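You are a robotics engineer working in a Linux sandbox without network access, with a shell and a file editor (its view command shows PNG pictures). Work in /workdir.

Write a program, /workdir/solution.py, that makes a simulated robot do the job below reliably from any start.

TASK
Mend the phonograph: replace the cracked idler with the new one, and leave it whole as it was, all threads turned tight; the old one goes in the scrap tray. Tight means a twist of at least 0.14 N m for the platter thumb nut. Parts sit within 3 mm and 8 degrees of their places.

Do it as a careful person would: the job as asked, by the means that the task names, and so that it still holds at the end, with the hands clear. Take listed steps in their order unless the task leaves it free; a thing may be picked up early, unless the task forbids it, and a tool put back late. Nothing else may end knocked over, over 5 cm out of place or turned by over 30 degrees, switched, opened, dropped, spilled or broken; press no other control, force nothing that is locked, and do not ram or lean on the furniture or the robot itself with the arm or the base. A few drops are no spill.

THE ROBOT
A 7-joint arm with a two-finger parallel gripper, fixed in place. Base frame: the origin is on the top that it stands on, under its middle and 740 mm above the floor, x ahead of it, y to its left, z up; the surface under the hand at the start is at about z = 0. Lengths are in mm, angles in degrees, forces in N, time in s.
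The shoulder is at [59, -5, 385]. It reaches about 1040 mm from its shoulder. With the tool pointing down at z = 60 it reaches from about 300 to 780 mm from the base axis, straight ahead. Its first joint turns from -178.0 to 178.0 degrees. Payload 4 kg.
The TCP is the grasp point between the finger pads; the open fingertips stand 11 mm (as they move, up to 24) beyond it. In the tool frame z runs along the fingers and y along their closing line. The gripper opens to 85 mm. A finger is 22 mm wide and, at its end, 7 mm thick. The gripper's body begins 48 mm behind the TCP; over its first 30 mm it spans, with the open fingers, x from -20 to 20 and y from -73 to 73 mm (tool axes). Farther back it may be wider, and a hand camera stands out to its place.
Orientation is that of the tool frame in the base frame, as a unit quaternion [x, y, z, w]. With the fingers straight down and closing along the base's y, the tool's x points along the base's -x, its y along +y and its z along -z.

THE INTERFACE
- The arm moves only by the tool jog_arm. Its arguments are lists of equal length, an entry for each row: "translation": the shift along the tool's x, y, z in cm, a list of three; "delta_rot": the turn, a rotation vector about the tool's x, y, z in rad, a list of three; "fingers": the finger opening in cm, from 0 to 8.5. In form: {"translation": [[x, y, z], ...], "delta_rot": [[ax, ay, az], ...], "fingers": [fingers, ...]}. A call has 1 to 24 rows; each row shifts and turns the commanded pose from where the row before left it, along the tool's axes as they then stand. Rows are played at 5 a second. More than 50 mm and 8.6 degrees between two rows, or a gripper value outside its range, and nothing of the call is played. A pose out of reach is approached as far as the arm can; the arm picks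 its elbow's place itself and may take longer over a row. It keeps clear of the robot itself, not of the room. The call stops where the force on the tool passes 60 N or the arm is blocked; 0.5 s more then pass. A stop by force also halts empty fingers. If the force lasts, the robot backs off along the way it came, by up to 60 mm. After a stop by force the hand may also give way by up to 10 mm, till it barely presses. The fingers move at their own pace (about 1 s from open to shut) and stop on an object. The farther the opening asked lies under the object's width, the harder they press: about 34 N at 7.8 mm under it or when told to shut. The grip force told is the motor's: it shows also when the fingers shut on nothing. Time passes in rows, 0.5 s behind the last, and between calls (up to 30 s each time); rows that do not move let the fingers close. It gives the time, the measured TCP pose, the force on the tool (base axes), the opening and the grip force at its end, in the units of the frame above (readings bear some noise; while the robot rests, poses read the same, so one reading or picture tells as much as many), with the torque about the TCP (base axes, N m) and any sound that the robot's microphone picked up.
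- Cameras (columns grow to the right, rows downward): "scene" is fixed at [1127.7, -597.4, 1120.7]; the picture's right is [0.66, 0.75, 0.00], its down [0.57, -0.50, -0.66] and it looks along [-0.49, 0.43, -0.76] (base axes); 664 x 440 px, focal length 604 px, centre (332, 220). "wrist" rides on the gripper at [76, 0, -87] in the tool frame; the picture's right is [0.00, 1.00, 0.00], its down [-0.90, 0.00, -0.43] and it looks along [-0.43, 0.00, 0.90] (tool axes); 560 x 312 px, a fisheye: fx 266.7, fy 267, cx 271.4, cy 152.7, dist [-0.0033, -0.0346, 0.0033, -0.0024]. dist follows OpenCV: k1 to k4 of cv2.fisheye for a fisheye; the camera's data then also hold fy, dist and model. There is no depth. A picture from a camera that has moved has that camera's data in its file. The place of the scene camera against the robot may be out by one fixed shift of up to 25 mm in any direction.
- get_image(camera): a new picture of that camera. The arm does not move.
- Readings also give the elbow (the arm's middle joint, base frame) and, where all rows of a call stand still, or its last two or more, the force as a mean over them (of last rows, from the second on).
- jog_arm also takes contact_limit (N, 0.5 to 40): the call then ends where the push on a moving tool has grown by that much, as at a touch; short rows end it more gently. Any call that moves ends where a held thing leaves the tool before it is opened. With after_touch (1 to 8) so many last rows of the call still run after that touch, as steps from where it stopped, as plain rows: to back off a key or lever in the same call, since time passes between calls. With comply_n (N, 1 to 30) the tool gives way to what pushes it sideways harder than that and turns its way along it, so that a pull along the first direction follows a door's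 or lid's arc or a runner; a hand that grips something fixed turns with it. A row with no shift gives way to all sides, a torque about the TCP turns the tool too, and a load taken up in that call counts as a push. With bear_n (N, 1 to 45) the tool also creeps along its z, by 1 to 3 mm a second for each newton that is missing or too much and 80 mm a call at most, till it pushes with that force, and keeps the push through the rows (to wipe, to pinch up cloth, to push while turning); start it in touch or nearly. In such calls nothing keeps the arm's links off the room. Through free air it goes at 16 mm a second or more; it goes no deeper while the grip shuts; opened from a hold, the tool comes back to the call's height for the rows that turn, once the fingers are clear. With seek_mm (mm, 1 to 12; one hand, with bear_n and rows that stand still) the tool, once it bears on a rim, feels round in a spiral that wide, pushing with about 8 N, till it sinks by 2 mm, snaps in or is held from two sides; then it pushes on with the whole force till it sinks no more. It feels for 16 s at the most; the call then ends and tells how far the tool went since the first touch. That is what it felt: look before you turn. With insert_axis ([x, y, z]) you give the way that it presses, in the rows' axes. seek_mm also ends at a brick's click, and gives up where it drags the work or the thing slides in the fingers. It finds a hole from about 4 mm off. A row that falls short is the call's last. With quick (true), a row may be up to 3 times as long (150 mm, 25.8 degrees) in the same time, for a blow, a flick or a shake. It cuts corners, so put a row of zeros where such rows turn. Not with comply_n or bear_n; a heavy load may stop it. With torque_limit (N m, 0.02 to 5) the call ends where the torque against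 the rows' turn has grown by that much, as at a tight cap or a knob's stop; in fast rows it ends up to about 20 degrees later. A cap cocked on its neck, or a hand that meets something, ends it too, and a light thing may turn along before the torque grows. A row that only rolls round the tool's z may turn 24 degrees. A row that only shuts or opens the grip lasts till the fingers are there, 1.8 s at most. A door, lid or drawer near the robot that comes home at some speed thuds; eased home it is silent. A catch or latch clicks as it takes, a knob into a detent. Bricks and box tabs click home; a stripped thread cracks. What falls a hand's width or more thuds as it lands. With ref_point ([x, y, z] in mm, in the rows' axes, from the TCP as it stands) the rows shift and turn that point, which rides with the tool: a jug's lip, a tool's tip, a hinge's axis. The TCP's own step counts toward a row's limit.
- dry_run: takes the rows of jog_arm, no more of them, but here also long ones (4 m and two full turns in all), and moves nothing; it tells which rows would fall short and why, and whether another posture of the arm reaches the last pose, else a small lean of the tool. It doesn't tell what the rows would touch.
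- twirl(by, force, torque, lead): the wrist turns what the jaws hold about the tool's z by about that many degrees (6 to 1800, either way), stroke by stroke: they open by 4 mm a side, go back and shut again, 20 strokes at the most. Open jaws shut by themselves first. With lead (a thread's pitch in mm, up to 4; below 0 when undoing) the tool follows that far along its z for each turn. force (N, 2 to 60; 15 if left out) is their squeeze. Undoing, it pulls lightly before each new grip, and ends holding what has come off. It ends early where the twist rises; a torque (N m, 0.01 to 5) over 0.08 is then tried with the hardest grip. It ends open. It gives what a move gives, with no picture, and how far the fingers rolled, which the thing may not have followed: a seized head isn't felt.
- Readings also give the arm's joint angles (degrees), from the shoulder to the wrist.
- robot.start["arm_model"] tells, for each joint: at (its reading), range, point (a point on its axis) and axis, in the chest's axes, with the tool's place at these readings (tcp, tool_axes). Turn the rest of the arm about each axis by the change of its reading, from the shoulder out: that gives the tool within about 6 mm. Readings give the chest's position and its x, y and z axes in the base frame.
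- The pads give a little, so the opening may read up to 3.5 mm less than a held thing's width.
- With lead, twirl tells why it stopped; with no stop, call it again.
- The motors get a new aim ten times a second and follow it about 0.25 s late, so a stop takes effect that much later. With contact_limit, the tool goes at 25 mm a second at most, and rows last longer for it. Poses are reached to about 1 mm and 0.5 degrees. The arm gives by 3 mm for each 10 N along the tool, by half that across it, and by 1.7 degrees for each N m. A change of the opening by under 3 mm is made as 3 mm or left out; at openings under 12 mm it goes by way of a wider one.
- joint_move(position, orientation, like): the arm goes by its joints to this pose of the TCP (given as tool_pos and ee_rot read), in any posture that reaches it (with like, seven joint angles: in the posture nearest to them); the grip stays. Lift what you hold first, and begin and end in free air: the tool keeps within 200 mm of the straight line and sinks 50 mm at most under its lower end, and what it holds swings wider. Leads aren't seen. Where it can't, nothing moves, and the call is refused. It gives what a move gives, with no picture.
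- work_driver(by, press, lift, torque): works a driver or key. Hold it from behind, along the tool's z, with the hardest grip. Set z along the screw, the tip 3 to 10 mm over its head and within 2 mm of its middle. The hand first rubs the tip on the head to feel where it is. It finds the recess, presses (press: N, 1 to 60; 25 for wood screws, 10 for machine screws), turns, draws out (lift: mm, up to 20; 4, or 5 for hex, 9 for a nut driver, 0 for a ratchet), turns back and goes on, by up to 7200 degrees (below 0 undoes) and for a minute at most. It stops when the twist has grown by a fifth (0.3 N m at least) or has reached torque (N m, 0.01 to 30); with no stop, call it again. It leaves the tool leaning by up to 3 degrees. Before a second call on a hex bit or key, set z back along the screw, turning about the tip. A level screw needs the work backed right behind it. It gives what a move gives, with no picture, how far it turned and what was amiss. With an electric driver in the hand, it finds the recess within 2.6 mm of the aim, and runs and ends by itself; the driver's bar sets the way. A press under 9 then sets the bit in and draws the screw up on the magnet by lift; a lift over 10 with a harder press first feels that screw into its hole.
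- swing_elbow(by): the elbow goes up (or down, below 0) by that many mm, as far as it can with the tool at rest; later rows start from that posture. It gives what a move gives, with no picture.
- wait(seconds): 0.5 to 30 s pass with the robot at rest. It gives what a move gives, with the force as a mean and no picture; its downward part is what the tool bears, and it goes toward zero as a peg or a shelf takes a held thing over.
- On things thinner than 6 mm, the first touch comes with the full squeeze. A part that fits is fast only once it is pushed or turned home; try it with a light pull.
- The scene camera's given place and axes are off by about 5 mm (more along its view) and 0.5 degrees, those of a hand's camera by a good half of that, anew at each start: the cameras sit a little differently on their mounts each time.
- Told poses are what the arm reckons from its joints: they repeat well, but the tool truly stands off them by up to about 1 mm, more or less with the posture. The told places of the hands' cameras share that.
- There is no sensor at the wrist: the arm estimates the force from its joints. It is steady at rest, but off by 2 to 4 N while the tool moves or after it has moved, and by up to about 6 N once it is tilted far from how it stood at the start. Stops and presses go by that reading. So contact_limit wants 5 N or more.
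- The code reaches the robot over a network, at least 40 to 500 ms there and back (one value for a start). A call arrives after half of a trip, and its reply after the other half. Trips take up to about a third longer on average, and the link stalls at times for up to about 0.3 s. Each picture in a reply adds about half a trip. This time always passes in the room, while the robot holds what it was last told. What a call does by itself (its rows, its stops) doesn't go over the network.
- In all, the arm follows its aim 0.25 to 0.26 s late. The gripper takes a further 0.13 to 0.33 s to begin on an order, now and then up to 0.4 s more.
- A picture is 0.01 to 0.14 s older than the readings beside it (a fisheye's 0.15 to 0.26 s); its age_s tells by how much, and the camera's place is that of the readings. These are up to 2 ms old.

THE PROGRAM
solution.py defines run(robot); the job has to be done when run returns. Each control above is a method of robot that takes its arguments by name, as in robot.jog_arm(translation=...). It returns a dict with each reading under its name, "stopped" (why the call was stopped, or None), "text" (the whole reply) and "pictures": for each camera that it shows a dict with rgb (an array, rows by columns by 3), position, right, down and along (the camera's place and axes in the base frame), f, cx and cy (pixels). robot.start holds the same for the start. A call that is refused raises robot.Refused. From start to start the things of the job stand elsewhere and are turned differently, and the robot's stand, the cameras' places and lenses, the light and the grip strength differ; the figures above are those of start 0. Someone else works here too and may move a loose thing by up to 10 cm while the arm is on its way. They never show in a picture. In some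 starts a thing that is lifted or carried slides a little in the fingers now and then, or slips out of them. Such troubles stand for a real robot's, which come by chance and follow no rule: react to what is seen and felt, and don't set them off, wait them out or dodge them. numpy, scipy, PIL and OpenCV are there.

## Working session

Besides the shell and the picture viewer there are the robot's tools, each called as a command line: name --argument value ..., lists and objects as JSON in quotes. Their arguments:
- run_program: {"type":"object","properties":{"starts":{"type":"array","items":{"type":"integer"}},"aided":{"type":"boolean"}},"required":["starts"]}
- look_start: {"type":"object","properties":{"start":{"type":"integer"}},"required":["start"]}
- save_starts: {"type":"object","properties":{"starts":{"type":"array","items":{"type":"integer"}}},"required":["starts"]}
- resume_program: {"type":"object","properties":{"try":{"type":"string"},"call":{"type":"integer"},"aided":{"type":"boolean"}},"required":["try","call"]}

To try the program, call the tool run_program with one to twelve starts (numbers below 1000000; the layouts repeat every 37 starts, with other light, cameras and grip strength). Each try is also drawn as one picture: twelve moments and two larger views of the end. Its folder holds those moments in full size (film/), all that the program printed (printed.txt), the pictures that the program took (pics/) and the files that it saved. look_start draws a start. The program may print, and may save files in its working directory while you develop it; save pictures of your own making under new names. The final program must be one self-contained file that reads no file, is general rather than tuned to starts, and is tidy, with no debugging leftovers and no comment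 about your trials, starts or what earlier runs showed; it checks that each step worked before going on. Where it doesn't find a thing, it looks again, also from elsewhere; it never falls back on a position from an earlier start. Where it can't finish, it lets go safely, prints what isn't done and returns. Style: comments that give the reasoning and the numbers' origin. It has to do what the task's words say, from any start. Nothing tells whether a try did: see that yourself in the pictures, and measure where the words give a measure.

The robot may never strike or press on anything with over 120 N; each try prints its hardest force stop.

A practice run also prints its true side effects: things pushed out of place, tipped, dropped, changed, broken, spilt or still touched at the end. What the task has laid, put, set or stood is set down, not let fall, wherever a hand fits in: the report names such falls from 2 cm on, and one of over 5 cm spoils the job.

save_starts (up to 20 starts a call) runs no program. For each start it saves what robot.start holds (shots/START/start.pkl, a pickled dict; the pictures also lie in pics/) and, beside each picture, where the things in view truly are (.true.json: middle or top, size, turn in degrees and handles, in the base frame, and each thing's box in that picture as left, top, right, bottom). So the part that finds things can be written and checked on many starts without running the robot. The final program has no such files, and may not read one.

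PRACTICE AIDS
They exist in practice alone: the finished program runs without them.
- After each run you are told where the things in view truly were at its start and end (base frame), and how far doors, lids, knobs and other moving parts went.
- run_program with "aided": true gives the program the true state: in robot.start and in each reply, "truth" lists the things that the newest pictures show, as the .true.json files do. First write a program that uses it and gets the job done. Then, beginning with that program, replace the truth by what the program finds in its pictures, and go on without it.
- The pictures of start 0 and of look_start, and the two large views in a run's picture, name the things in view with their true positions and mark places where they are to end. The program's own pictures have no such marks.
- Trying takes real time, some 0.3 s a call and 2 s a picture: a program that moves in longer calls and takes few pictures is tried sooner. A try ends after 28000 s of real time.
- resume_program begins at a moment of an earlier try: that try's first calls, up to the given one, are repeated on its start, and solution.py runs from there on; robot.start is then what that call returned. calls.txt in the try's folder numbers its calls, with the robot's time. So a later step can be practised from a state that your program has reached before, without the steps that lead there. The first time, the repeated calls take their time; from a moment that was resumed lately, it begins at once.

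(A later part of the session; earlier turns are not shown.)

run_program --starts '[202,205,171,172,173,174,175,176,177,178,179,180]'

```text
start 202: the program ran to its end; ended at 616 s after 324 calls; force stops 0; side effects: none; picture: runs/068_start202/film.png
truly, at the start (base frame, mm): phonograph deck middle [404.0, -69.0, 61.0], turned 38.0 degrees; new idler middle [674.0, -83.0, 6.0], turned 66.0 degrees; phonograph platter middle [380.0, -87.0, 87.0], turned 38.0 degrees; platter thumb nut middle [380.0, -87.0, 120.0], turned 38.0 degrees; scrap tray top [814.0, -108.0, 4.0], turned 10.0 degrees
truly, at the end (base frame, mm): phonograph deck middle [404.0, -69.0, 61.0], turned 38.0 degrees; phonograph platter middle [380.0, -88.0, 87.0], turned 11.0 degrees; platter thumb nut middle [380.0, -87.0, 120.0], turned 112.0 degrees; cracked idler middle [814.0, -109.0, 10.0], turned 106.0 degrees; scrap tray top [814.0, -108.0, 4.0], turned 10.0 degrees; phonograph leaflet middle [520.0, 232.0, 133.0], turned 0.0 degrees
Trouble: the platter slipped out of the fingers
The phonograph is mended.

start 205: the program ran to its end; ended at 617 s after 314 calls; force stops 0; side effects: none; picture: runs/068_start205/film.png
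truly, at the start (base frame, mm): phonograph deck middle [472.0, 64.0, 61.0], turned -13.0 degrees; new idler middle [685.0, 97.0, 6.0], turned -16.0 degrees; phonograph platter middle [443.0, 70.0, 87.0], turned -13.0 degrees; platter thumb nut middle [443.0, 70.0, 120.0], turned -13.0 degrees; scrap tray top [868.0, 49.0, 4.0], turned 50.0 degrees; phonograph leaflet middle [439.0, 371.0, 133.0], turned 7.0 degrees
truly, at the end (base frame, mm): phonograph deck middle [472.0, 64.0, 61.0], turned -13.0 degrees; phonograph platter middle [442.0, 71.0, 87.0], turned -14.0 degrees; platter thumb nut middle [443.0, 71.0, 120.0], turned 64.0 degrees; cracked idler middle [868.0, 48.0, 10.0], turned 90.0 degrees; scrap tray top [869.0, 49.0, 4.0], turned 50.0 degrees; phonograph leaflet middle [439.0, 371.0, 133.0], turned 7.0 degrees
The phonograph is mended.

start 171: the program ran to its end; ended at 614 s after 305 calls; force stops 0; side effects: none; picture: runs/068_start171/film.png
truly, at the start (base frame, mm): phonograph deck middle [363.0, 285.0, 61.0], turned 64.0 degrees; new idler middle [439.0, 541.0, 6.0], turned 44.0 degrees; phonograph platter middle [350.0, 258.0, 87.0], turned 64.0 degrees; platter thumb nut middle [350.0, 258.0, 120.0], turned 64.0 degrees; scrap tray top [600.0, 539.0, 4.0], turned 59.0 degrees; phonograph leaflet middle [197.0, 574.0, 133.0], turned 39.0 degrees
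truly, at the end (base frame, mm): phonograph deck middle [360.0, 284.0, 61.0], turned 63.0 degrees; phonograph platter middle [347.0, 258.0, 87.0], turned 65.0 degrees; platter thumb nut middle [347.0, 257.0, 120.0], turned 138.0 degrees; cracked idler middle [599.0, 538.0, 10.0], turned 159.0 degrees; scrap tray top [600.0, 539.0, 4.0], turned 59.0 degrees; phonograph leaflet middle [197.0, 574.0, 133.0], turned 39.0 degrees
The phonograph is mended.

start 172: the program ran to its end; ended at 556 s after 299 calls; force stops 0; side effects: none; picture: runs/068_start172/film.png
truly, at the start (base frame, mm): phonograph deck middle [463.0, -9.0, 61.0], turned 25.0 degrees; new idler middle [685.0, -215.0, 6.0], turned -117.0 degrees; phonograph platter middle [436.0, -22.0, 87.0], turned 25.0 degrees; platter thumb nut middle [436.0, -22.0, 120.0], turned 25.0 degrees; scrap tray top [711.0, 10.0, 4.0], turned -101.0 degrees; phonograph leaflet middle [546.0, 282.0, 133.0], turned 1.0 degrees; scrap tray middle [711.0, 10.0, 11.0], turned -101.0 degrees
truly, at the end (base frame, mm): phonograph deck middle [463.0, -9.0, 61.0], turned 25.0 degrees; phonograph platter middle [436.0, -22.0, 87.0], turned 28.0 degrees; platter thumb nut middle [436.0, -22.0, 120.0], turned 96.0 degrees; cracked idler middle [711.0, 11.0, 10.0], turned 100.0 degrees; scrap tray top [711.0, 10.0, 4.0], turned -101.0 degrees; phonograph leaflet middle [546.0, 282.0, 133.0], turned 1.0 degrees; scrap tray middle [711.0, 10.0, 11.0], turned -101.0 degrees
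The phonograph is mended.

start 173: the program ran to its end; ended at 785 s after 402 calls; force stops 0; side effects: none; picture: runs/068_start173/film.png
truly, at the start (base frame, mm): phonograph deck middle [397.0, 23.0, 61.0], turned -28.0 degrees; new idler middle [665.0, -98.0, 6.0], turned 30.0 degrees; phonograph platter middle [370.0, 37.0, 87.0], turned -28.0 degrees; platter thumb nut middle [370.0, 37.0, 120.0], turned -28.0 degrees; scrap tray top [710.0, 75.0, 4.0], turned 14.0 degrees; phonograph leaflet middle [525.0, 341.0, 133.0], turned 9.0 degrees
truly, at the end (base frame, mm): phonograph deck middle [397.0, 23.0, 61.0], turned -29.0 degrees; phonograph platter middle [371.0, 37.0, 87.0], turned -21.0 degrees; platter thumb nut middle [370.0, 37.0, 120.0], turned -142.0 degrees; cracked idler middle [708.0, 75.0, 10.0], turned 106.0 degrees; scrap tray top [711.0, 75.0, 4.0], turned 14.0 degrees; phonograph leaflet middle [525.0, 341.0, 133.0], turned 9.0 degrees; scrap tray middle [711.0, 75.0, 11.0], turned 14.0 degrees
Trouble: a move fell short: stopped in row 5: the held thing left the tool; the commanded pose is now the measured one
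The phonograph is mended.

start 174: the program ran to its end; ended at 589 s after 295 calls; force stops 0; side effects: none; picture: runs/068_start174/film.png
truly, at the start (base frame, mm): phonograph deck middle [305.0, -268.0, 61.0], turned -24.0 degrees; new idler middle [382.0, -525.0, 6.0], turned 169.0 degrees; phonograph platter middle [277.0, -256.0, 87.0], turned -24.0 degrees; platter thumb nut middle [277.0, -256.0, 120.0], turned -24.0 degrees; scrap tray top [528.0, -416.0, 4.0], turned -13.0 degrees; phonograph leaflet middle [544.0, -90.0, 133.0], turned -43.0 degrees; scrap tray middle [528.0, -416.0, 11.0], turned -13.0 degrees
truly, at the end (base frame, mm): phonograph deck middle [305.0, -268.0, 61.0], turned -24.0 degrees; phonograph platter middle [277.0, -256.0, 87.0], turned -23.0 degrees; platter thumb nut middle [277.0, -256.0, 120.0], turned 50.0 degrees; cracked idler middle [526.0, -416.0, 10.0], turned 90.0 degrees; scrap tray top [528.0, -417.0, 4.0], turned -13.0 degrees; phonograph leaflet middle [544.0, -90.0, 133.0], turned -43.0 degrees; scrap tray middle [528.0, -417.0, 11.0], turned -13.0 degrees
The phonograph is mended.

start 175: the program ran to its end; ended at 573 s after 296 calls; force stops 0; side effects: none; picture: runs/068_start175/film.png
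truly, at the start (base frame, mm): phonograph deck middle [447.0, 2.0, 61.0], turned 0.0 degrees; new idler middle [698.0, -129.0, 6.0], turned -26.0 degrees; phonograph platter middle [417.0, 2.0, 87.0], turned 0.0 degrees; platter thumb nut middle [417.0, 2.0, 120.0], turned 0.0 degrees; scrap tray top [784.0, -10.0, 4.0], turned -159.0 degrees; phonograph leaflet middle [643.0, 254.0, 133.0], turned 1.0 degrees
truly, at the end (base frame, mm): phonograph deck middle [447.0, 2.0, 61.0], turned 0.0 degrees; phonograph platter middle [416.0, 2.0, 87.0], turned 1.0 degrees; platter thumb nut middle [417.0, 2.0, 120.0], turned 90.0 degrees; cracked idler middle [783.0, -9.0, 10.0], turned 100.0 degrees; scrap tray top [784.0, -10.0, 4.0], turned -159.0 degrees; phonograph leaflet middle [643.0, 254.0, 133.0], turned 1.0 degrees; scrap tray middle [784.0, -10.0, 11.0], turned -159.0 degrees
The phonograph is mended.

start 176: the program ran to its end; ended at 633 s after 300 calls; force stops 0; side effects: none; picture: runs/068_start176/film.png
truly, at the start (base frame, mm): phonograph deck middle [461.0, 25.0, 61.0], turned -24.0 degrees; new idler middle [725.0, -132.0, 6.0], turned 14.0 degrees; phonograph platter middle [434.0, 37.0, 87.0], turned -24.0 degrees; platter thumb nut middle [434.0, 37.0, 120.0], turned -24.0 degrees; scrap tray top [767.0, -13.0, 4.0], turned -9.0 degrees; phonograph leaflet middle [634.0, 345.0, 133.0], turned 3.0 degrees
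truly, at the end (base frame, mm): phonograph deck middle [461.0, 25.0, 61.0], turned -24.0 degrees; phonograph platter middle [434.0, 37.0, 87.0], turned -23.0 degrees; platter thumb nut middle [434.0, 37.0, 120.0], turned 42.0 degrees; cracked idler middle [766.0, -12.0, 10.0], turned 114.0 degrees; scrap tray top [768.0, -13.0, 4.0], turned -9.0 degrees; phonograph leaflet middle [634.0, 345.0, 133.0], turned 3.0 degrees; scrap tray middle [768.0, -13.0, 11.0], turned -9.0 degrees
The phonograph is mended.

start 177: the program ran to its end; ended at 561 s after 300 calls; force stops 0; side effects: none; picture: runs/068_start177/film.png
truly, at the start (base frame, mm): phonograph deck middle [350.0, 218.0, 61.0], turned -1.0 degrees; new idler middle [656.0, 338.0, 6.0], turned 108.0 degrees; phonograph platter middle [320.0, 218.0, 87.0], turned -1.0 degrees; platter thumb nut middle [320.0, 218.0, 120.0], turned -1.0 degrees; scrap tray top [517.0, 464.0, 4.0], turned 49.0 degrees; phonograph leaflet middle [242.0, 547.0, 133.0], turned 50.0 degrees
truly, at the end (base frame, mm): phonograph deck middle [350.0, 217.0, 61.0], turned -1.0 degrees; phonograph platter middle [320.0, 218.0, 87.0], turned 5.0 degrees; platter thumb nut middle [320.0, 218.0, 120.0], turned 72.0 degrees; cracked idler middle [516.0, 463.0, 10.0], turned -170.0 degrees; scrap tray top [517.0, 464.0, 4.0], turned 49.0 degrees; phonograph leaflet middle [242.0, 547.0, 133.0], turned 50.0 degrees; scrap tray middle [517.0, 464.0, 11.0], turned 49.0 degrees
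The phonograph is mended.

start 178: the program ran to its end; ended at 586 s after 303 calls; force stops 0; side effects: none; picture: runs/068_start178/film.png
truly, at the start (base frame, mm): phonograph deck middle [444.0, -73.0, 61.0], turned -21.0 degrees; new idler middle [662.0, -253.0, 6.0], turned 177.0 degrees; phonograph platter middle [416.0, -62.0, 87.0], turned -21.0 degrees; platter thumb nut middle [416.0, -62.0, 120.0], turned -21.0 degrees; scrap tray top [736.0, -72.0, 4.0], turned 33.0 degrees; phonograph leaflet middle [547.0, 254.0, 133.0], turned 0.0 degrees
truly, at the end (base frame, mm): phonograph deck middle [444.0, -72.0, 61.0], turned -21.0 degrees; phonograph platter middle [416.0, -61.0, 87.0], turned -28.0 degrees; platter thumb nut middle [416.0, -61.0, 120.0], turned 42.0 degrees; cracked idler middle [735.0, -72.0, 10.0], turned 170.0 degrees; scrap tray top [736.0, -72.0, 4.0], turned 33.0 degrees; phonograph leaflet middle [547.0, 254.0, 133.0], turned 0.0 degrees; scrap tray middle [736.0, -72.0, 11.0], turned 33.0 degrees
The phonograph is mended.

start 179: the program ran to its end; ended at 753 s after 415 calls; force stops 0; side effects: none; picture: runs/068_start179/film.png
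truly, at the start (base frame, mm): phonograph deck middle [407.0, 62.0, 61.0], turned -5.0 degrees; new idler middle [396.0, -97.0, 6.0], turned -106.0 degrees; phonograph platter middle [377.0, 65.0, 87.0], turned -5.0 degrees; platter thumb nut middle [377.0, 65.0, 120.0], turned -5.0 degrees; scrap tray top [663.0, -44.0, 4.0], turned 106.0 degrees
truly, at the end (base frame, mm): phonograph deck middle [407.0, 63.0, 61.0], turned -5.0 degrees; phonograph platter middle [377.0, 65.0, 87.0], turned -5.0 degrees; platter thumb nut middle [377.0, 65.0, 120.0], turned 68.0 degrees; cracked idler middle [665.0, -45.0, 10.0], turned 67.0 degrees; scrap tray top [663.0, -44.0, 4.0], turned 106.0 degrees; phonograph leaflet middle [503.0, 346.0, 133.0], turned 4.0 degrees; scrap tray middle [663.0, -44.0, 11.0], turned 106.0 degrees
Trouble: the cap has turned in the fingers
The phonograph is mended.

start 180: the program ran to its end; ended at 693 s after 359 calls; force stops 0; side effects: none; picture: runs/068_start180/film.png
truly, at the start (base frame, mm): phonograph deck middle [284.0, 315.0, 61.0], turned 64.0 degrees; new idler middle [480.0, 546.0, 6.0], turned -58.0 degrees; phonograph platter middle [271.0, 288.0, 87.0], turned 64.0 degrees; platter thumb nut middle [271.0, 288.0, 120.0], turned 64.0 degrees; scrap tray top [613.0, 605.0, 4.0], turned 164.0 degrees
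truly, at the end (base frame, mm): phonograph deck middle [284.0, 315.0, 61.0], turned 64.0 degrees; phonograph platter middle [271.0, 288.0, 87.0], turned 64.0 degrees; platter thumb nut middle [271.0, 288.0, 120.0], turned 135.0 degrees; cracked idler middle [613.0, 606.0, 10.0], turned 178.0 degrees; scrap tray top [613.0, 605.0, 4.0], turned 164.0 degrees; phonograph leaflet middle [125.0, 613.0, 133.0], turned 41.0 degrees
Trouble: the fingers missed the new idler
The phonograph is mended.
```

View /workdir/runs/068_start173/film.png

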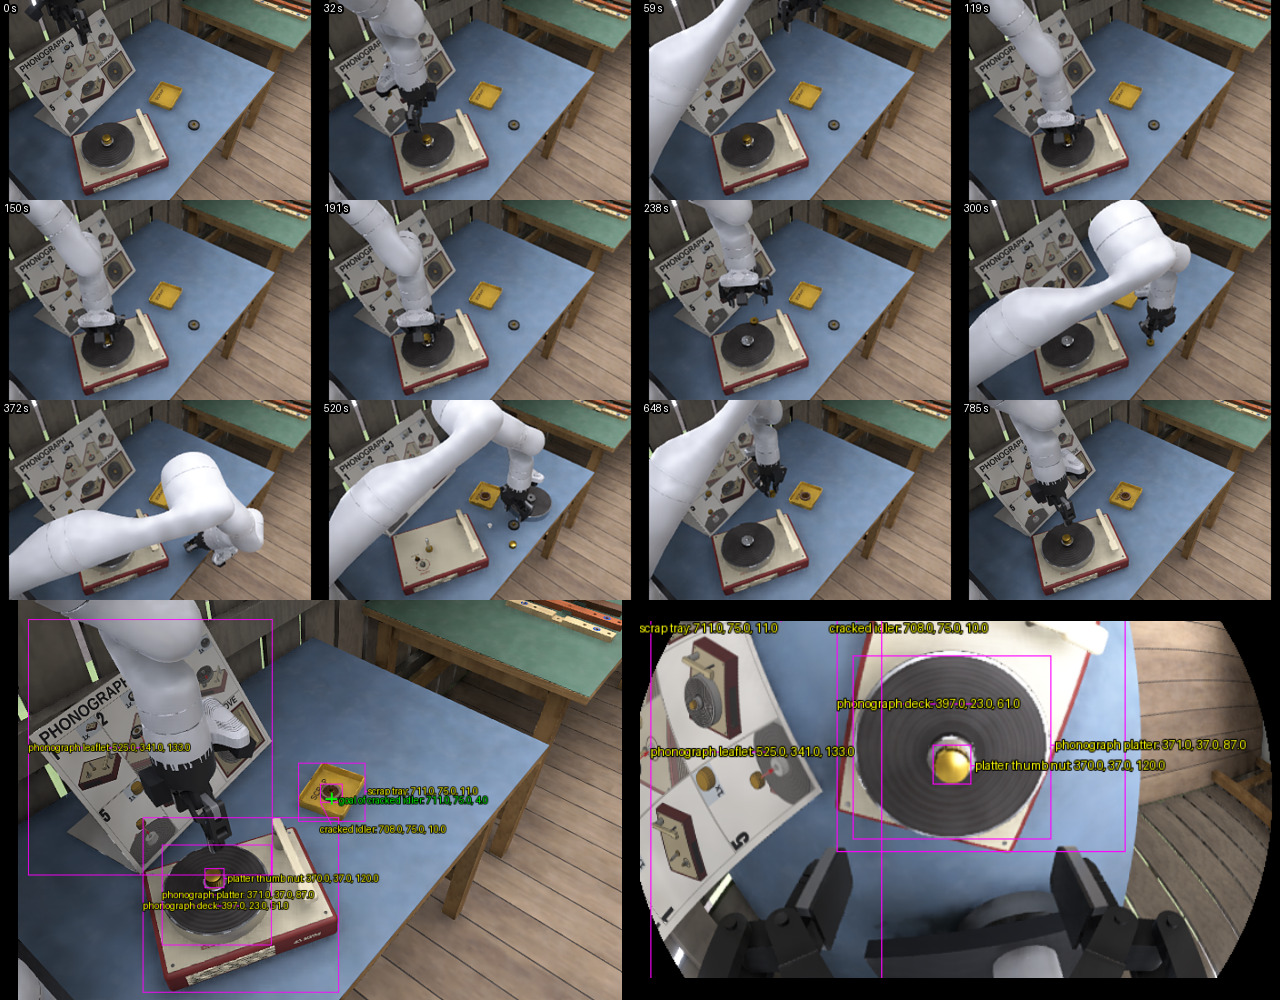

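run_program --starts '[165,168]'

```text
start 165: the program ran to its end; ended at 599 s after 296 calls; force stops 0; side effects: none; picture: runs/069_start165/film.png
truly, at the start (base frame, mm): phonograph deck middle [404.0, -69.0, 61.0], turned 38.0 degrees; new idler middle [674.0, -83.0, 6.0], turned 66.0 degrees; phonograph platter middle [380.0, -87.0, 87.0], turned 38.0 degrees; platter thumb nut middle [380.0, -87.0, 120.0], turned 38.0 degrees; scrap tray top [814.0, -108.0, 4.0], turned 10.0 degrees
truly, at the end (base frame, mm): phonograph deck middle [404.0, -68.0, 61.0], turned 38.0 degrees; phonograph platter middle [381.0, -87.0, 87.0], turned 38.0 degrees; platter thumb nut middle [380.0, -87.0, 120.0], turned 111.0 degrees; cracked idler middle [814.0, -106.0, 10.0], turned 92.0 degrees; scrap tray top [815.0, -108.0, 4.0], turned 10.0 degrees; phonograph leaflet middle [520.0, 232.0, 133.0], turned 0.0 degrees
The phonograph is mended.

start 168: the program ran to its end; ended at 742 s after 339 calls; force stops 0; side effects: none; picture: runs/069_start168/film.png
truly, at the start (base frame, mm): phonograph deck middle [472.0, 64.0, 61.0], turned -13.0 degrees; new idler middle [685.0, 97.0, 6.0], turned -16.0 degrees; phonograph platter middle [443.0, 70.0, 87.0], turned -13.0 degrees; platter thumb nut middle [443.0, 70.0, 120.0], turned -13.0 degrees; scrap tray top [868.0, 49.0, 4.0], turned 50.0 degrees
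truly, at the end (base frame, mm): phonograph deck middle [472.0, 64.0, 61.0], turned -13.0 degrees; phonograph platter middle [443.0, 71.0, 87.0], turned -14.0 degrees; platter thumb nut middle [443.0, 71.0, 120.0], turned 62.0 degrees; cracked idler middle [869.0, 50.0, 10.0], turned 23.0 degrees; scrap tray top [868.0, 49.0, 4.0], turned 50.0 degrees; phonograph leaflet middle [439.0, 371.0, 133.0], turned 7.0 degrees
Trouble: a move fell short: stopped in row 11: the held thing left the tool; the commanded pose is now the measured one
Trouble: the cracked idler slipped out of the fingers
The phonograph is mended.
```

run_program --starts '[181,182,183,184,185,186,187,188,189,190,191,192]'

```text
start 181: the program ran to its end; ended at 630 s after 310 calls; force stops 0; side effects: none; picture: runs/070_start181/film.png
truly, at the start (base frame, mm): phonograph deck middle [434.0, -128.0, 61.0], turned -4.0 degrees; new idler middle [826.0, -277.0, 6.0], turned 162.0 degrees; phonograph platter middle [404.0, -126.0, 87.0], turned -4.0 degrees; platter thumb nut middle [404.0, -126.0, 120.0], turned -4.0 degrees; scrap tray top [741.0, -109.0, 4.0], turned -89.0 degrees; scrap tray middle [741.0, -109.0, 11.0], turned -89.0 degrees
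truly, at the end (base frame, mm): phonograph deck middle [434.0, -128.0, 61.0], turned -4.0 degrees; phonograph platter middle [403.0, -126.0, 87.0], turned -5.0 degrees; platter thumb nut middle [404.0, -126.0, 120.0], turned 64.0 degrees; cracked idler middle [739.0, -107.0, 10.0], turned 61.0 degrees; scrap tray top [741.0, -109.0, 4.0], turned -89.0 degrees; phonograph leaflet middle [589.0, 164.0, 133.0], turned 5.0 degrees; scrap tray middle [741.0, -109.0, 11.0], turned -89.0 degrees
The phonograph is mended.

start 182: the program ran to its end; ended at 711 s after 346 calls; force stops 0; side effects: none; picture: runs/070_start182/film.png
truly, at the start (base frame, mm): phonograph deck middle [260.0, -337.0, 61.0], turned -82.0 degrees; new idler middle [369.0, -644.0, 6.0], turned 40.0 degrees; phonograph platter middle [256.0, -307.0, 87.0], turned -82.0 degrees; platter thumb nut middle [256.0, -307.0, 120.0], turned -82.0 degrees; scrap tray top [480.0, -530.0, 4.0], turned -118.0 degrees; phonograph leaflet middle [659.0, -269.0, 133.0], turned -45.0 degrees
truly, at the end (base frame, mm): phonograph deck middle [260.0, -337.0, 61.0], turned -82.0 degrees; phonograph platter middle [256.0, -308.0, 87.0], turned -81.0 degrees; platter thumb nut middle [256.0, -307.0, 120.0], turned -92.0 degrees; cracked idler middle [479.0, -528.0, 10.0], turned 78.0 degrees; scrap tray top [480.0, -531.0, 4.0], turned -118.0 degrees; scrap tray middle [480.0, -531.0, 11.0], turned -118.0 degrees; phonograph leaflet middle [659.0, -269.0, 133.0], turned -45.0 degrees
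Trouble: a move fell short: stopped in row 3: the held thing left the tool; the commanded pose is now the measured one
The phonograph is mended.

start 183: the program ran to its end; ended at 590 s after 309 calls; force stops 0; side effects: none; picture: runs/070_start183/film.png
truly, at the start (base frame, mm): phonograph deck middle [460.0, 35.0, 61.0], turned -7.0 degrees; new idler middle [862.0, -75.0, 6.0], turned 157.0 degrees; phonograph platter middle [431.0, 39.0, 87.0], turned -7.0 degrees; platter thumb nut middle [431.0, 39.0, 120.0], turned -7.0 degrees; scrap tray top [732.0, 13.0, 4.0], turned 99.0 degrees; phonograph leaflet middle [608.0, 318.0, 133.0], turned -3.0 degrees
truly, at the end (base frame, mm): phonograph deck middle [460.0, 36.0, 61.0], turned -7.0 degrees; phonograph platter middle [431.0, 40.0, 87.0], turned -6.0 degrees; platter thumb nut middle [431.0, 39.0, 120.0], turned 62.0 degrees; cracked idler middle [732.0, 13.0, 10.0], turned 132.0 degrees; scrap tray top [733.0, 13.0, 4.0], turned 98.0 degrees; phonograph leaflet middle [608.0, 318.0, 133.0], turned -3.0 degrees; scrap tray middle [733.0, 13.0, 11.0], turned 98.0 degrees
The phonograph is mended.

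start 184: the program ran to its end; ended at 543 s after 298 calls; force stops 0; side effects: none; picture: runs/070_start184/film.png
truly, at the start (base frame, mm): phonograph deck middle [383.0, -69.0, 61.0], turned 14.0 degrees; new idler middle [463.0, -252.0, 6.0], turned 132.0 degrees; phonograph platter middle [354.0, -76.0, 87.0], turned 14.0 degrees; platter thumb nut middle [354.0, -76.0, 120.0], turned 14.0 degrees; scrap tray top [660.0, -145.0, 4.0], turned 37.0 degrees; phonograph leaflet middle [415.0, 231.0, 133.0], turned -11.0 degrees
truly, at the end (base frame, mm): phonograph deck middle [383.0, -69.0, 61.0], turned 14.0 degrees; phonograph platter middle [354.0, -76.0, 87.0], turned 13.0 degrees; platter thumb nut middle [354.0, -76.0, 120.0], turned 87.0 degrees; cracked idler middle [658.0, -145.0, 10.0], turned 101.0 degrees; scrap tray top [660.0, -145.0, 4.0], turned 37.0 degrees; phonograph leaflet middle [415.0, 231.0, 133.0], turned -11.0 degrees; scrap tray middle [660.0, -145.0, 11.0], turned 37.0 degrees
The phonograph is mended.

start 185: the program ran to its end; ended at 667 s after 330 calls; force stops 0; side effects: none; picture: runs/070_start185/film.png
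truly, at the start (base frame, mm): phonograph deck middle [387.0, -48.0, 61.0], turned -4.0 degrees; new idler middle [731.0, -88.0, 6.0], turned 80.0 degrees; phonograph platter middle [357.0, -46.0, 87.0], turned -4.0 degrees; platter thumb nut middle [357.0, -46.0, 120.0], turned -4.0 degrees; scrap tray top [742.0, 46.0, 4.0], turned 76.0 degrees; phonograph leaflet middle [688.0, 234.0, 133.0], turned 0.0 degrees; scrap tray middle [742.0, 46.0, 11.0], turned 76.0 degrees
truly, at the end (base frame, mm): phonograph deck middle [387.0, -48.0, 61.0], turned -4.0 degrees; phonograph platter middle [357.0, -46.0, 87.0], turned -88.0 degrees; platter thumb nut middle [357.0, -46.0, 120.0], turned 68.0 degrees; cracked idler middle [741.0, 45.0, 10.0], turned 120.0 degrees; scrap tray top [742.0, 46.0, 4.0], turned 76.0 degrees
Trouble: a move fell short: stopped in row 5: the held thing left the tool; the commanded pose is now the measured one
Trouble: the platter slipped out of the fingers
The phonograph is mended.

start 186: the program ran to its end; ended at 603 s after 300 calls; force stops 0; side effects: none; picture: runs/070_start186/film.png
truly, at the start (base frame, mm): phonograph deck middle [449.0, 194.0, 61.0], turned 96.0 degrees; new idler middle [618.0, 330.0, 6.0], turned -86.0 degrees; phonograph platter middle [452.0, 164.0, 87.0], turned 96.0 degrees; platter thumb nut middle [452.0, 164.0, 120.0], turned 96.0 degrees; scrap tray top [565.0, 570.0, 4.0], turned 39.0 degrees; phonograph leaflet middle [257.0, 460.0, 133.0], turned 45.0 degrees; scrap tray middle [565.0, 570.0, 11.0], turned 39.0 degrees
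truly, at the end (base frame, mm): phonograph deck middle [448.0, 194.0, 61.0], turned 95.0 degrees; phonograph platter middle [451.0, 164.0, 87.0], turned 95.0 degrees; platter thumb nut middle [451.0, 164.0, 120.0], turned 171.0 degrees; cracked idler middle [564.0, 570.0, 10.0], turned 179.0 degrees; scrap tray top [565.0, 570.0, 4.0], turned 39.0 degrees; phonograph leaflet middle [257.0, 460.0, 133.0], turned 45.0 degrees
The phonograph is mended.

start 187: the program ran to its end; ended at 596 s after 311 calls; force stops 0; side effects: none; picture: runs/070_start187/film.png
truly, at the start (base frame, mm): phonograph deck middle [417.0, -46.0, 61.0], turned -32.0 degrees; new idler middle [818.0, -90.0, 6.0], turned -136.0 degrees; phonograph platter middle [392.0, -30.0, 87.0], turned -32.0 degrees; platter thumb nut middle [392.0, -30.0, 120.0], turned -32.0 degrees; scrap tray top [690.0, -127.0, 4.0], turned 170.0 degrees; scrap tray middle [690.0, -127.0, 11.0], turned 170.0 degrees
truly, at the end (base frame, mm): phonograph deck middle [417.0, -46.0, 61.0], turned -32.0 degrees; phonograph platter middle [392.0, -30.0, 87.0], turned -32.0 degrees; platter thumb nut middle [392.0, -30.0, 120.0], turned 45.0 degrees; cracked idler middle [691.0, -126.0, 10.0], turned 104.0 degrees; scrap tray top [691.0, -127.0, 4.0], turned 170.0 degrees; scrap tray middle [691.0, -127.0, 11.0], turned 170.0 degrees; phonograph leaflet middle [628.0, 317.0, 133.0], turned -2.0 degrees
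The phonograph is mended.

start 188: the program ran to its end; ended at 615 s after 312 calls; force stops 0; side effects: none; picture: runs/070_start188/film.png
truly, at the start (base frame, mm): phonograph deck middle [414.0, 13.0, 61.0], turned -8.0 degrees; new idler middle [867.0, -114.0, 6.0], turned -118.0 degrees; phonograph platter middle [385.0, 17.0, 87.0], turned -8.0 degrees; platter thumb nut middle [385.0, 17.0, 120.0], turned -8.0 degrees; scrap tray top [676.0, -195.0, 4.0], turned -29.0 degrees
truly, at the end (base frame, mm): phonograph deck middle [414.0, 13.0, 61.0], turned -8.0 degrees; phonograph platter middle [385.0, 17.0, 87.0], turned -8.0 degrees; platter thumb nut middle [384.0, 17.0, 120.0], turned 58.0 degrees; cracked idler middle [676.0, -194.0, 10.0], turned 113.0 degrees; scrap tray top [676.0, -195.0, 4.0], turned -29.0 degrees; phonograph leaflet middle [483.0, 257.0, 133.0], turned -2.0 degrees; scrap tray middle [676.0, -195.0, 11.0], turned -29.0 degrees
The phonograph is mended.

start 189: the program ran to its end; ended at 640 s after 302 calls; force stops 0; side effects: none; picture: runs/070_start189/film.png
truly, at the start (base frame, mm): phonograph deck middle [386.0, 30.0, 61.0], turned 3.0 degrees; new idler middle [665.0, -36.0, 6.0], turned -138.0 degrees; phonograph platter middle [356.0, 28.0, 87.0], turned 3.0 degrees; platter thumb nut middle [356.0, 28.0, 120.0], turned 3.0 degrees; scrap tray top [706.0, 97.0, 4.0], turned 25.0 degrees; phonograph leaflet middle [384.0, 321.0, 133.0], turned 0.0 degrees
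truly, at the end (base frame, mm): phonograph deck middle [386.0, 30.0, 61.0], turned 3.0 degrees; phonograph platter middle [356.0, 28.0, 87.0], turned -4.0 degrees; platter thumb nut middle [356.0, 29.0, 120.0], turned 80.0 degrees; cracked idler middle [707.0, 98.0, 10.0], turned 124.0 degrees; scrap tray top [706.0, 97.0, 4.0], turned 25.0 degrees; phonograph leaflet middle [384.0, 321.0, 133.0], turned 0.0 degrees; scrap tray middle [706.0, 97.0, 11.0], turned 25.0 degrees
The phonograph is mended.

start 190: the program ran to its end; ended at 556 s after 304 calls; force stops 0; side effects: none; picture: runs/070_start190/film.png
truly, at the start (base frame, mm): phonograph deck middle [435.0, 56.0, 61.0], turned 33.0 degrees; new idler middle [592.0, 222.0, 6.0], turned -10.0 degrees; phonograph platter middle [410.0, 40.0, 87.0], turned 33.0 degrees; platter thumb nut middle [410.0, 40.0, 120.0], turned 33.0 degrees; scrap tray top [692.0, 370.0, 4.0], turned 10.0 degrees
truly, at the end (base frame, mm): phonograph deck middle [435.0, 56.0, 61.0], turned 33.0 degrees; phonograph platter middle [410.0, 40.0, 87.0], turned 39.0 degrees; platter thumb nut middle [410.0, 40.0, 120.0], turned 108.0 degrees; cracked idler middle [691.0, 370.0, 10.0], turned -155.0 degrees; scrap tray top [692.0, 370.0, 4.0], turned 10.0 degrees; phonograph leaflet middle [304.0, 379.0, 133.0], turned 25.0 degrees
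The phonograph is mended.

start 191: the program ran to its end; ended at 884 s after 433 calls; force stops 0; side effects: none; picture: runs/070_start191/film.png
truly, at the start (base frame, mm): phonograph deck middle [418.0, 84.0, 61.0], turned -11.0 degrees; new idler middle [658.0, 44.0, 6.0], turned -75.0 degrees; phonograph platter middle [388.0, 90.0, 87.0], turned -11.0 degrees; platter thumb nut middle [388.0, 90.0, 120.0], turned -11.0 degrees; scrap tray top [799.0, 75.0, 4.0], turned 32.0 degrees
truly, at the end (base frame, mm): phonograph deck middle [418.0, 84.0, 61.0], turned -11.0 degrees; phonograph platter middle [388.0, 90.0, 87.0], turned -11.0 degrees; platter thumb nut middle [388.0, 90.0, 120.0], turned 125.0 degrees; cracked idler middle [799.0, 79.0, 10.0], turned 136.0 degrees; scrap tray top [799.0, 75.0, 4.0], turned 32.0 degrees; phonograph leaflet middle [439.0, 408.0, 133.0], turned 5.0 degrees
Trouble: a move fell short: stopped in row 14: the held thing left the tool; the commanded pose is now the measured one
The phonograph is mended.

start 192: the program ran to its end; ended at 671 s after 360 calls; force stops 0; side effects: none; picture: runs/070_start192/film.png
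truly, at the start (base frame, mm): phonograph deck middle [444.0, -70.0, 61.0], turned 18.0 degrees; new idler middle [833.0, -90.0, 6.0], turned 24.0 degrees; phonograph platter middle [416.0, -79.0, 87.0], turned 18.0 degrees; platter thumb nut middle [416.0, -79.0, 120.0], turned 18.0 degrees; scrap tray top [716.0, -37.0, 4.0], turned -4.0 degrees
truly, at the end (base frame, mm): phonograph deck middle [444.0, -69.0, 61.0], turned 17.0 degrees; phonograph platter middle [415.0, -78.0, 87.0], turned 17.0 degrees; platter thumb nut middle [415.0, -78.0, 120.0], turned 89.0 degrees; cracked idler middle [716.0, -39.0, 10.0], turned 157.0 degrees; scrap tray top [716.0, -37.0, 4.0], turned -4.0 degrees; scrap tray middle [716.0, -37.0, 11.0], turned -4.0 degrees; phonograph leaflet middle [604.0, 242.0, 133.0], turned -4.0 degrees
Trouble: a move fell short: stopped in row 9: the held thing left the tool; the commanded pose is now the measured one
Trouble: the new idler slipped out of the fingers
The phonograph is mended.
```

```bash
cd /workdir && cmp solution.py runs/070_start192/solution.py && cmp solution.py final_068.py && echo same; grep -nE "open\(|pickle|truth|DEV|traceback|[^.]log\(" solution.py; grep -nE "^(import|from) " solution.py; wc -l solution.py; python -m pyflakes solution.py 2>/dev/null; grep -l "Trouble" runs/06[89]_*/printed.txt runs/070_*/printed.txt | wc -l; grep -l "mended" runs/06[89]_*/printed.txt runs/070_*/printed.txt | wc -l; grep -lE "left the tool|slipped" runs/06[89]_*/printed.txt runs/070_*/printed.txt | wc -l
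```

```text
same
17:from dataclasses import dataclass, field
19:import cv2
20:import numpy as np
21:from scipy import ndimage, optimize
22:from scipy.spatial.transform import Rotation as Rot
1949 solution.py
9
26
7
```

View /workdir/runs/070_start191/film.png

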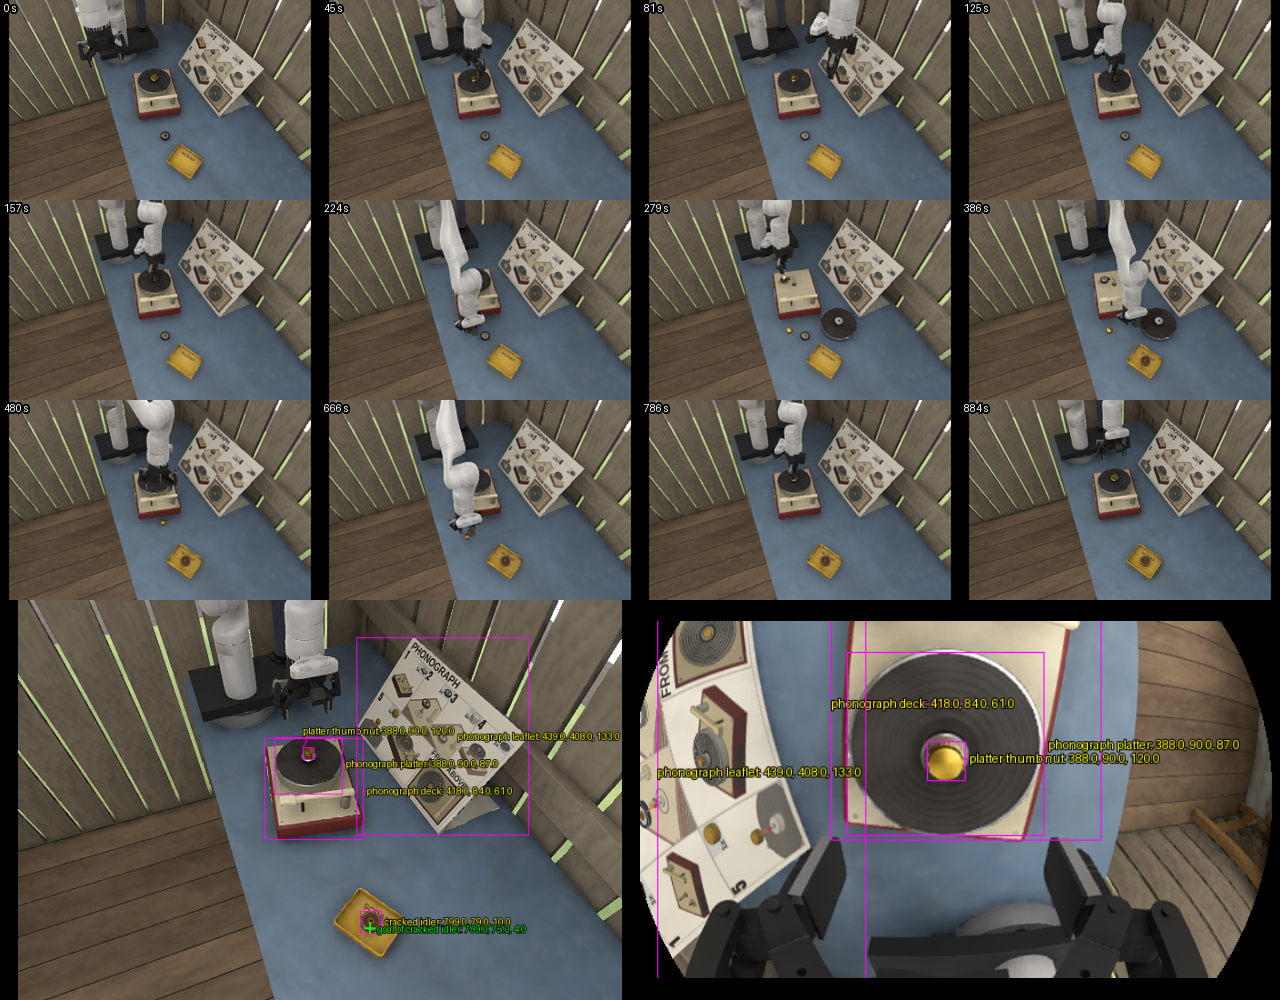

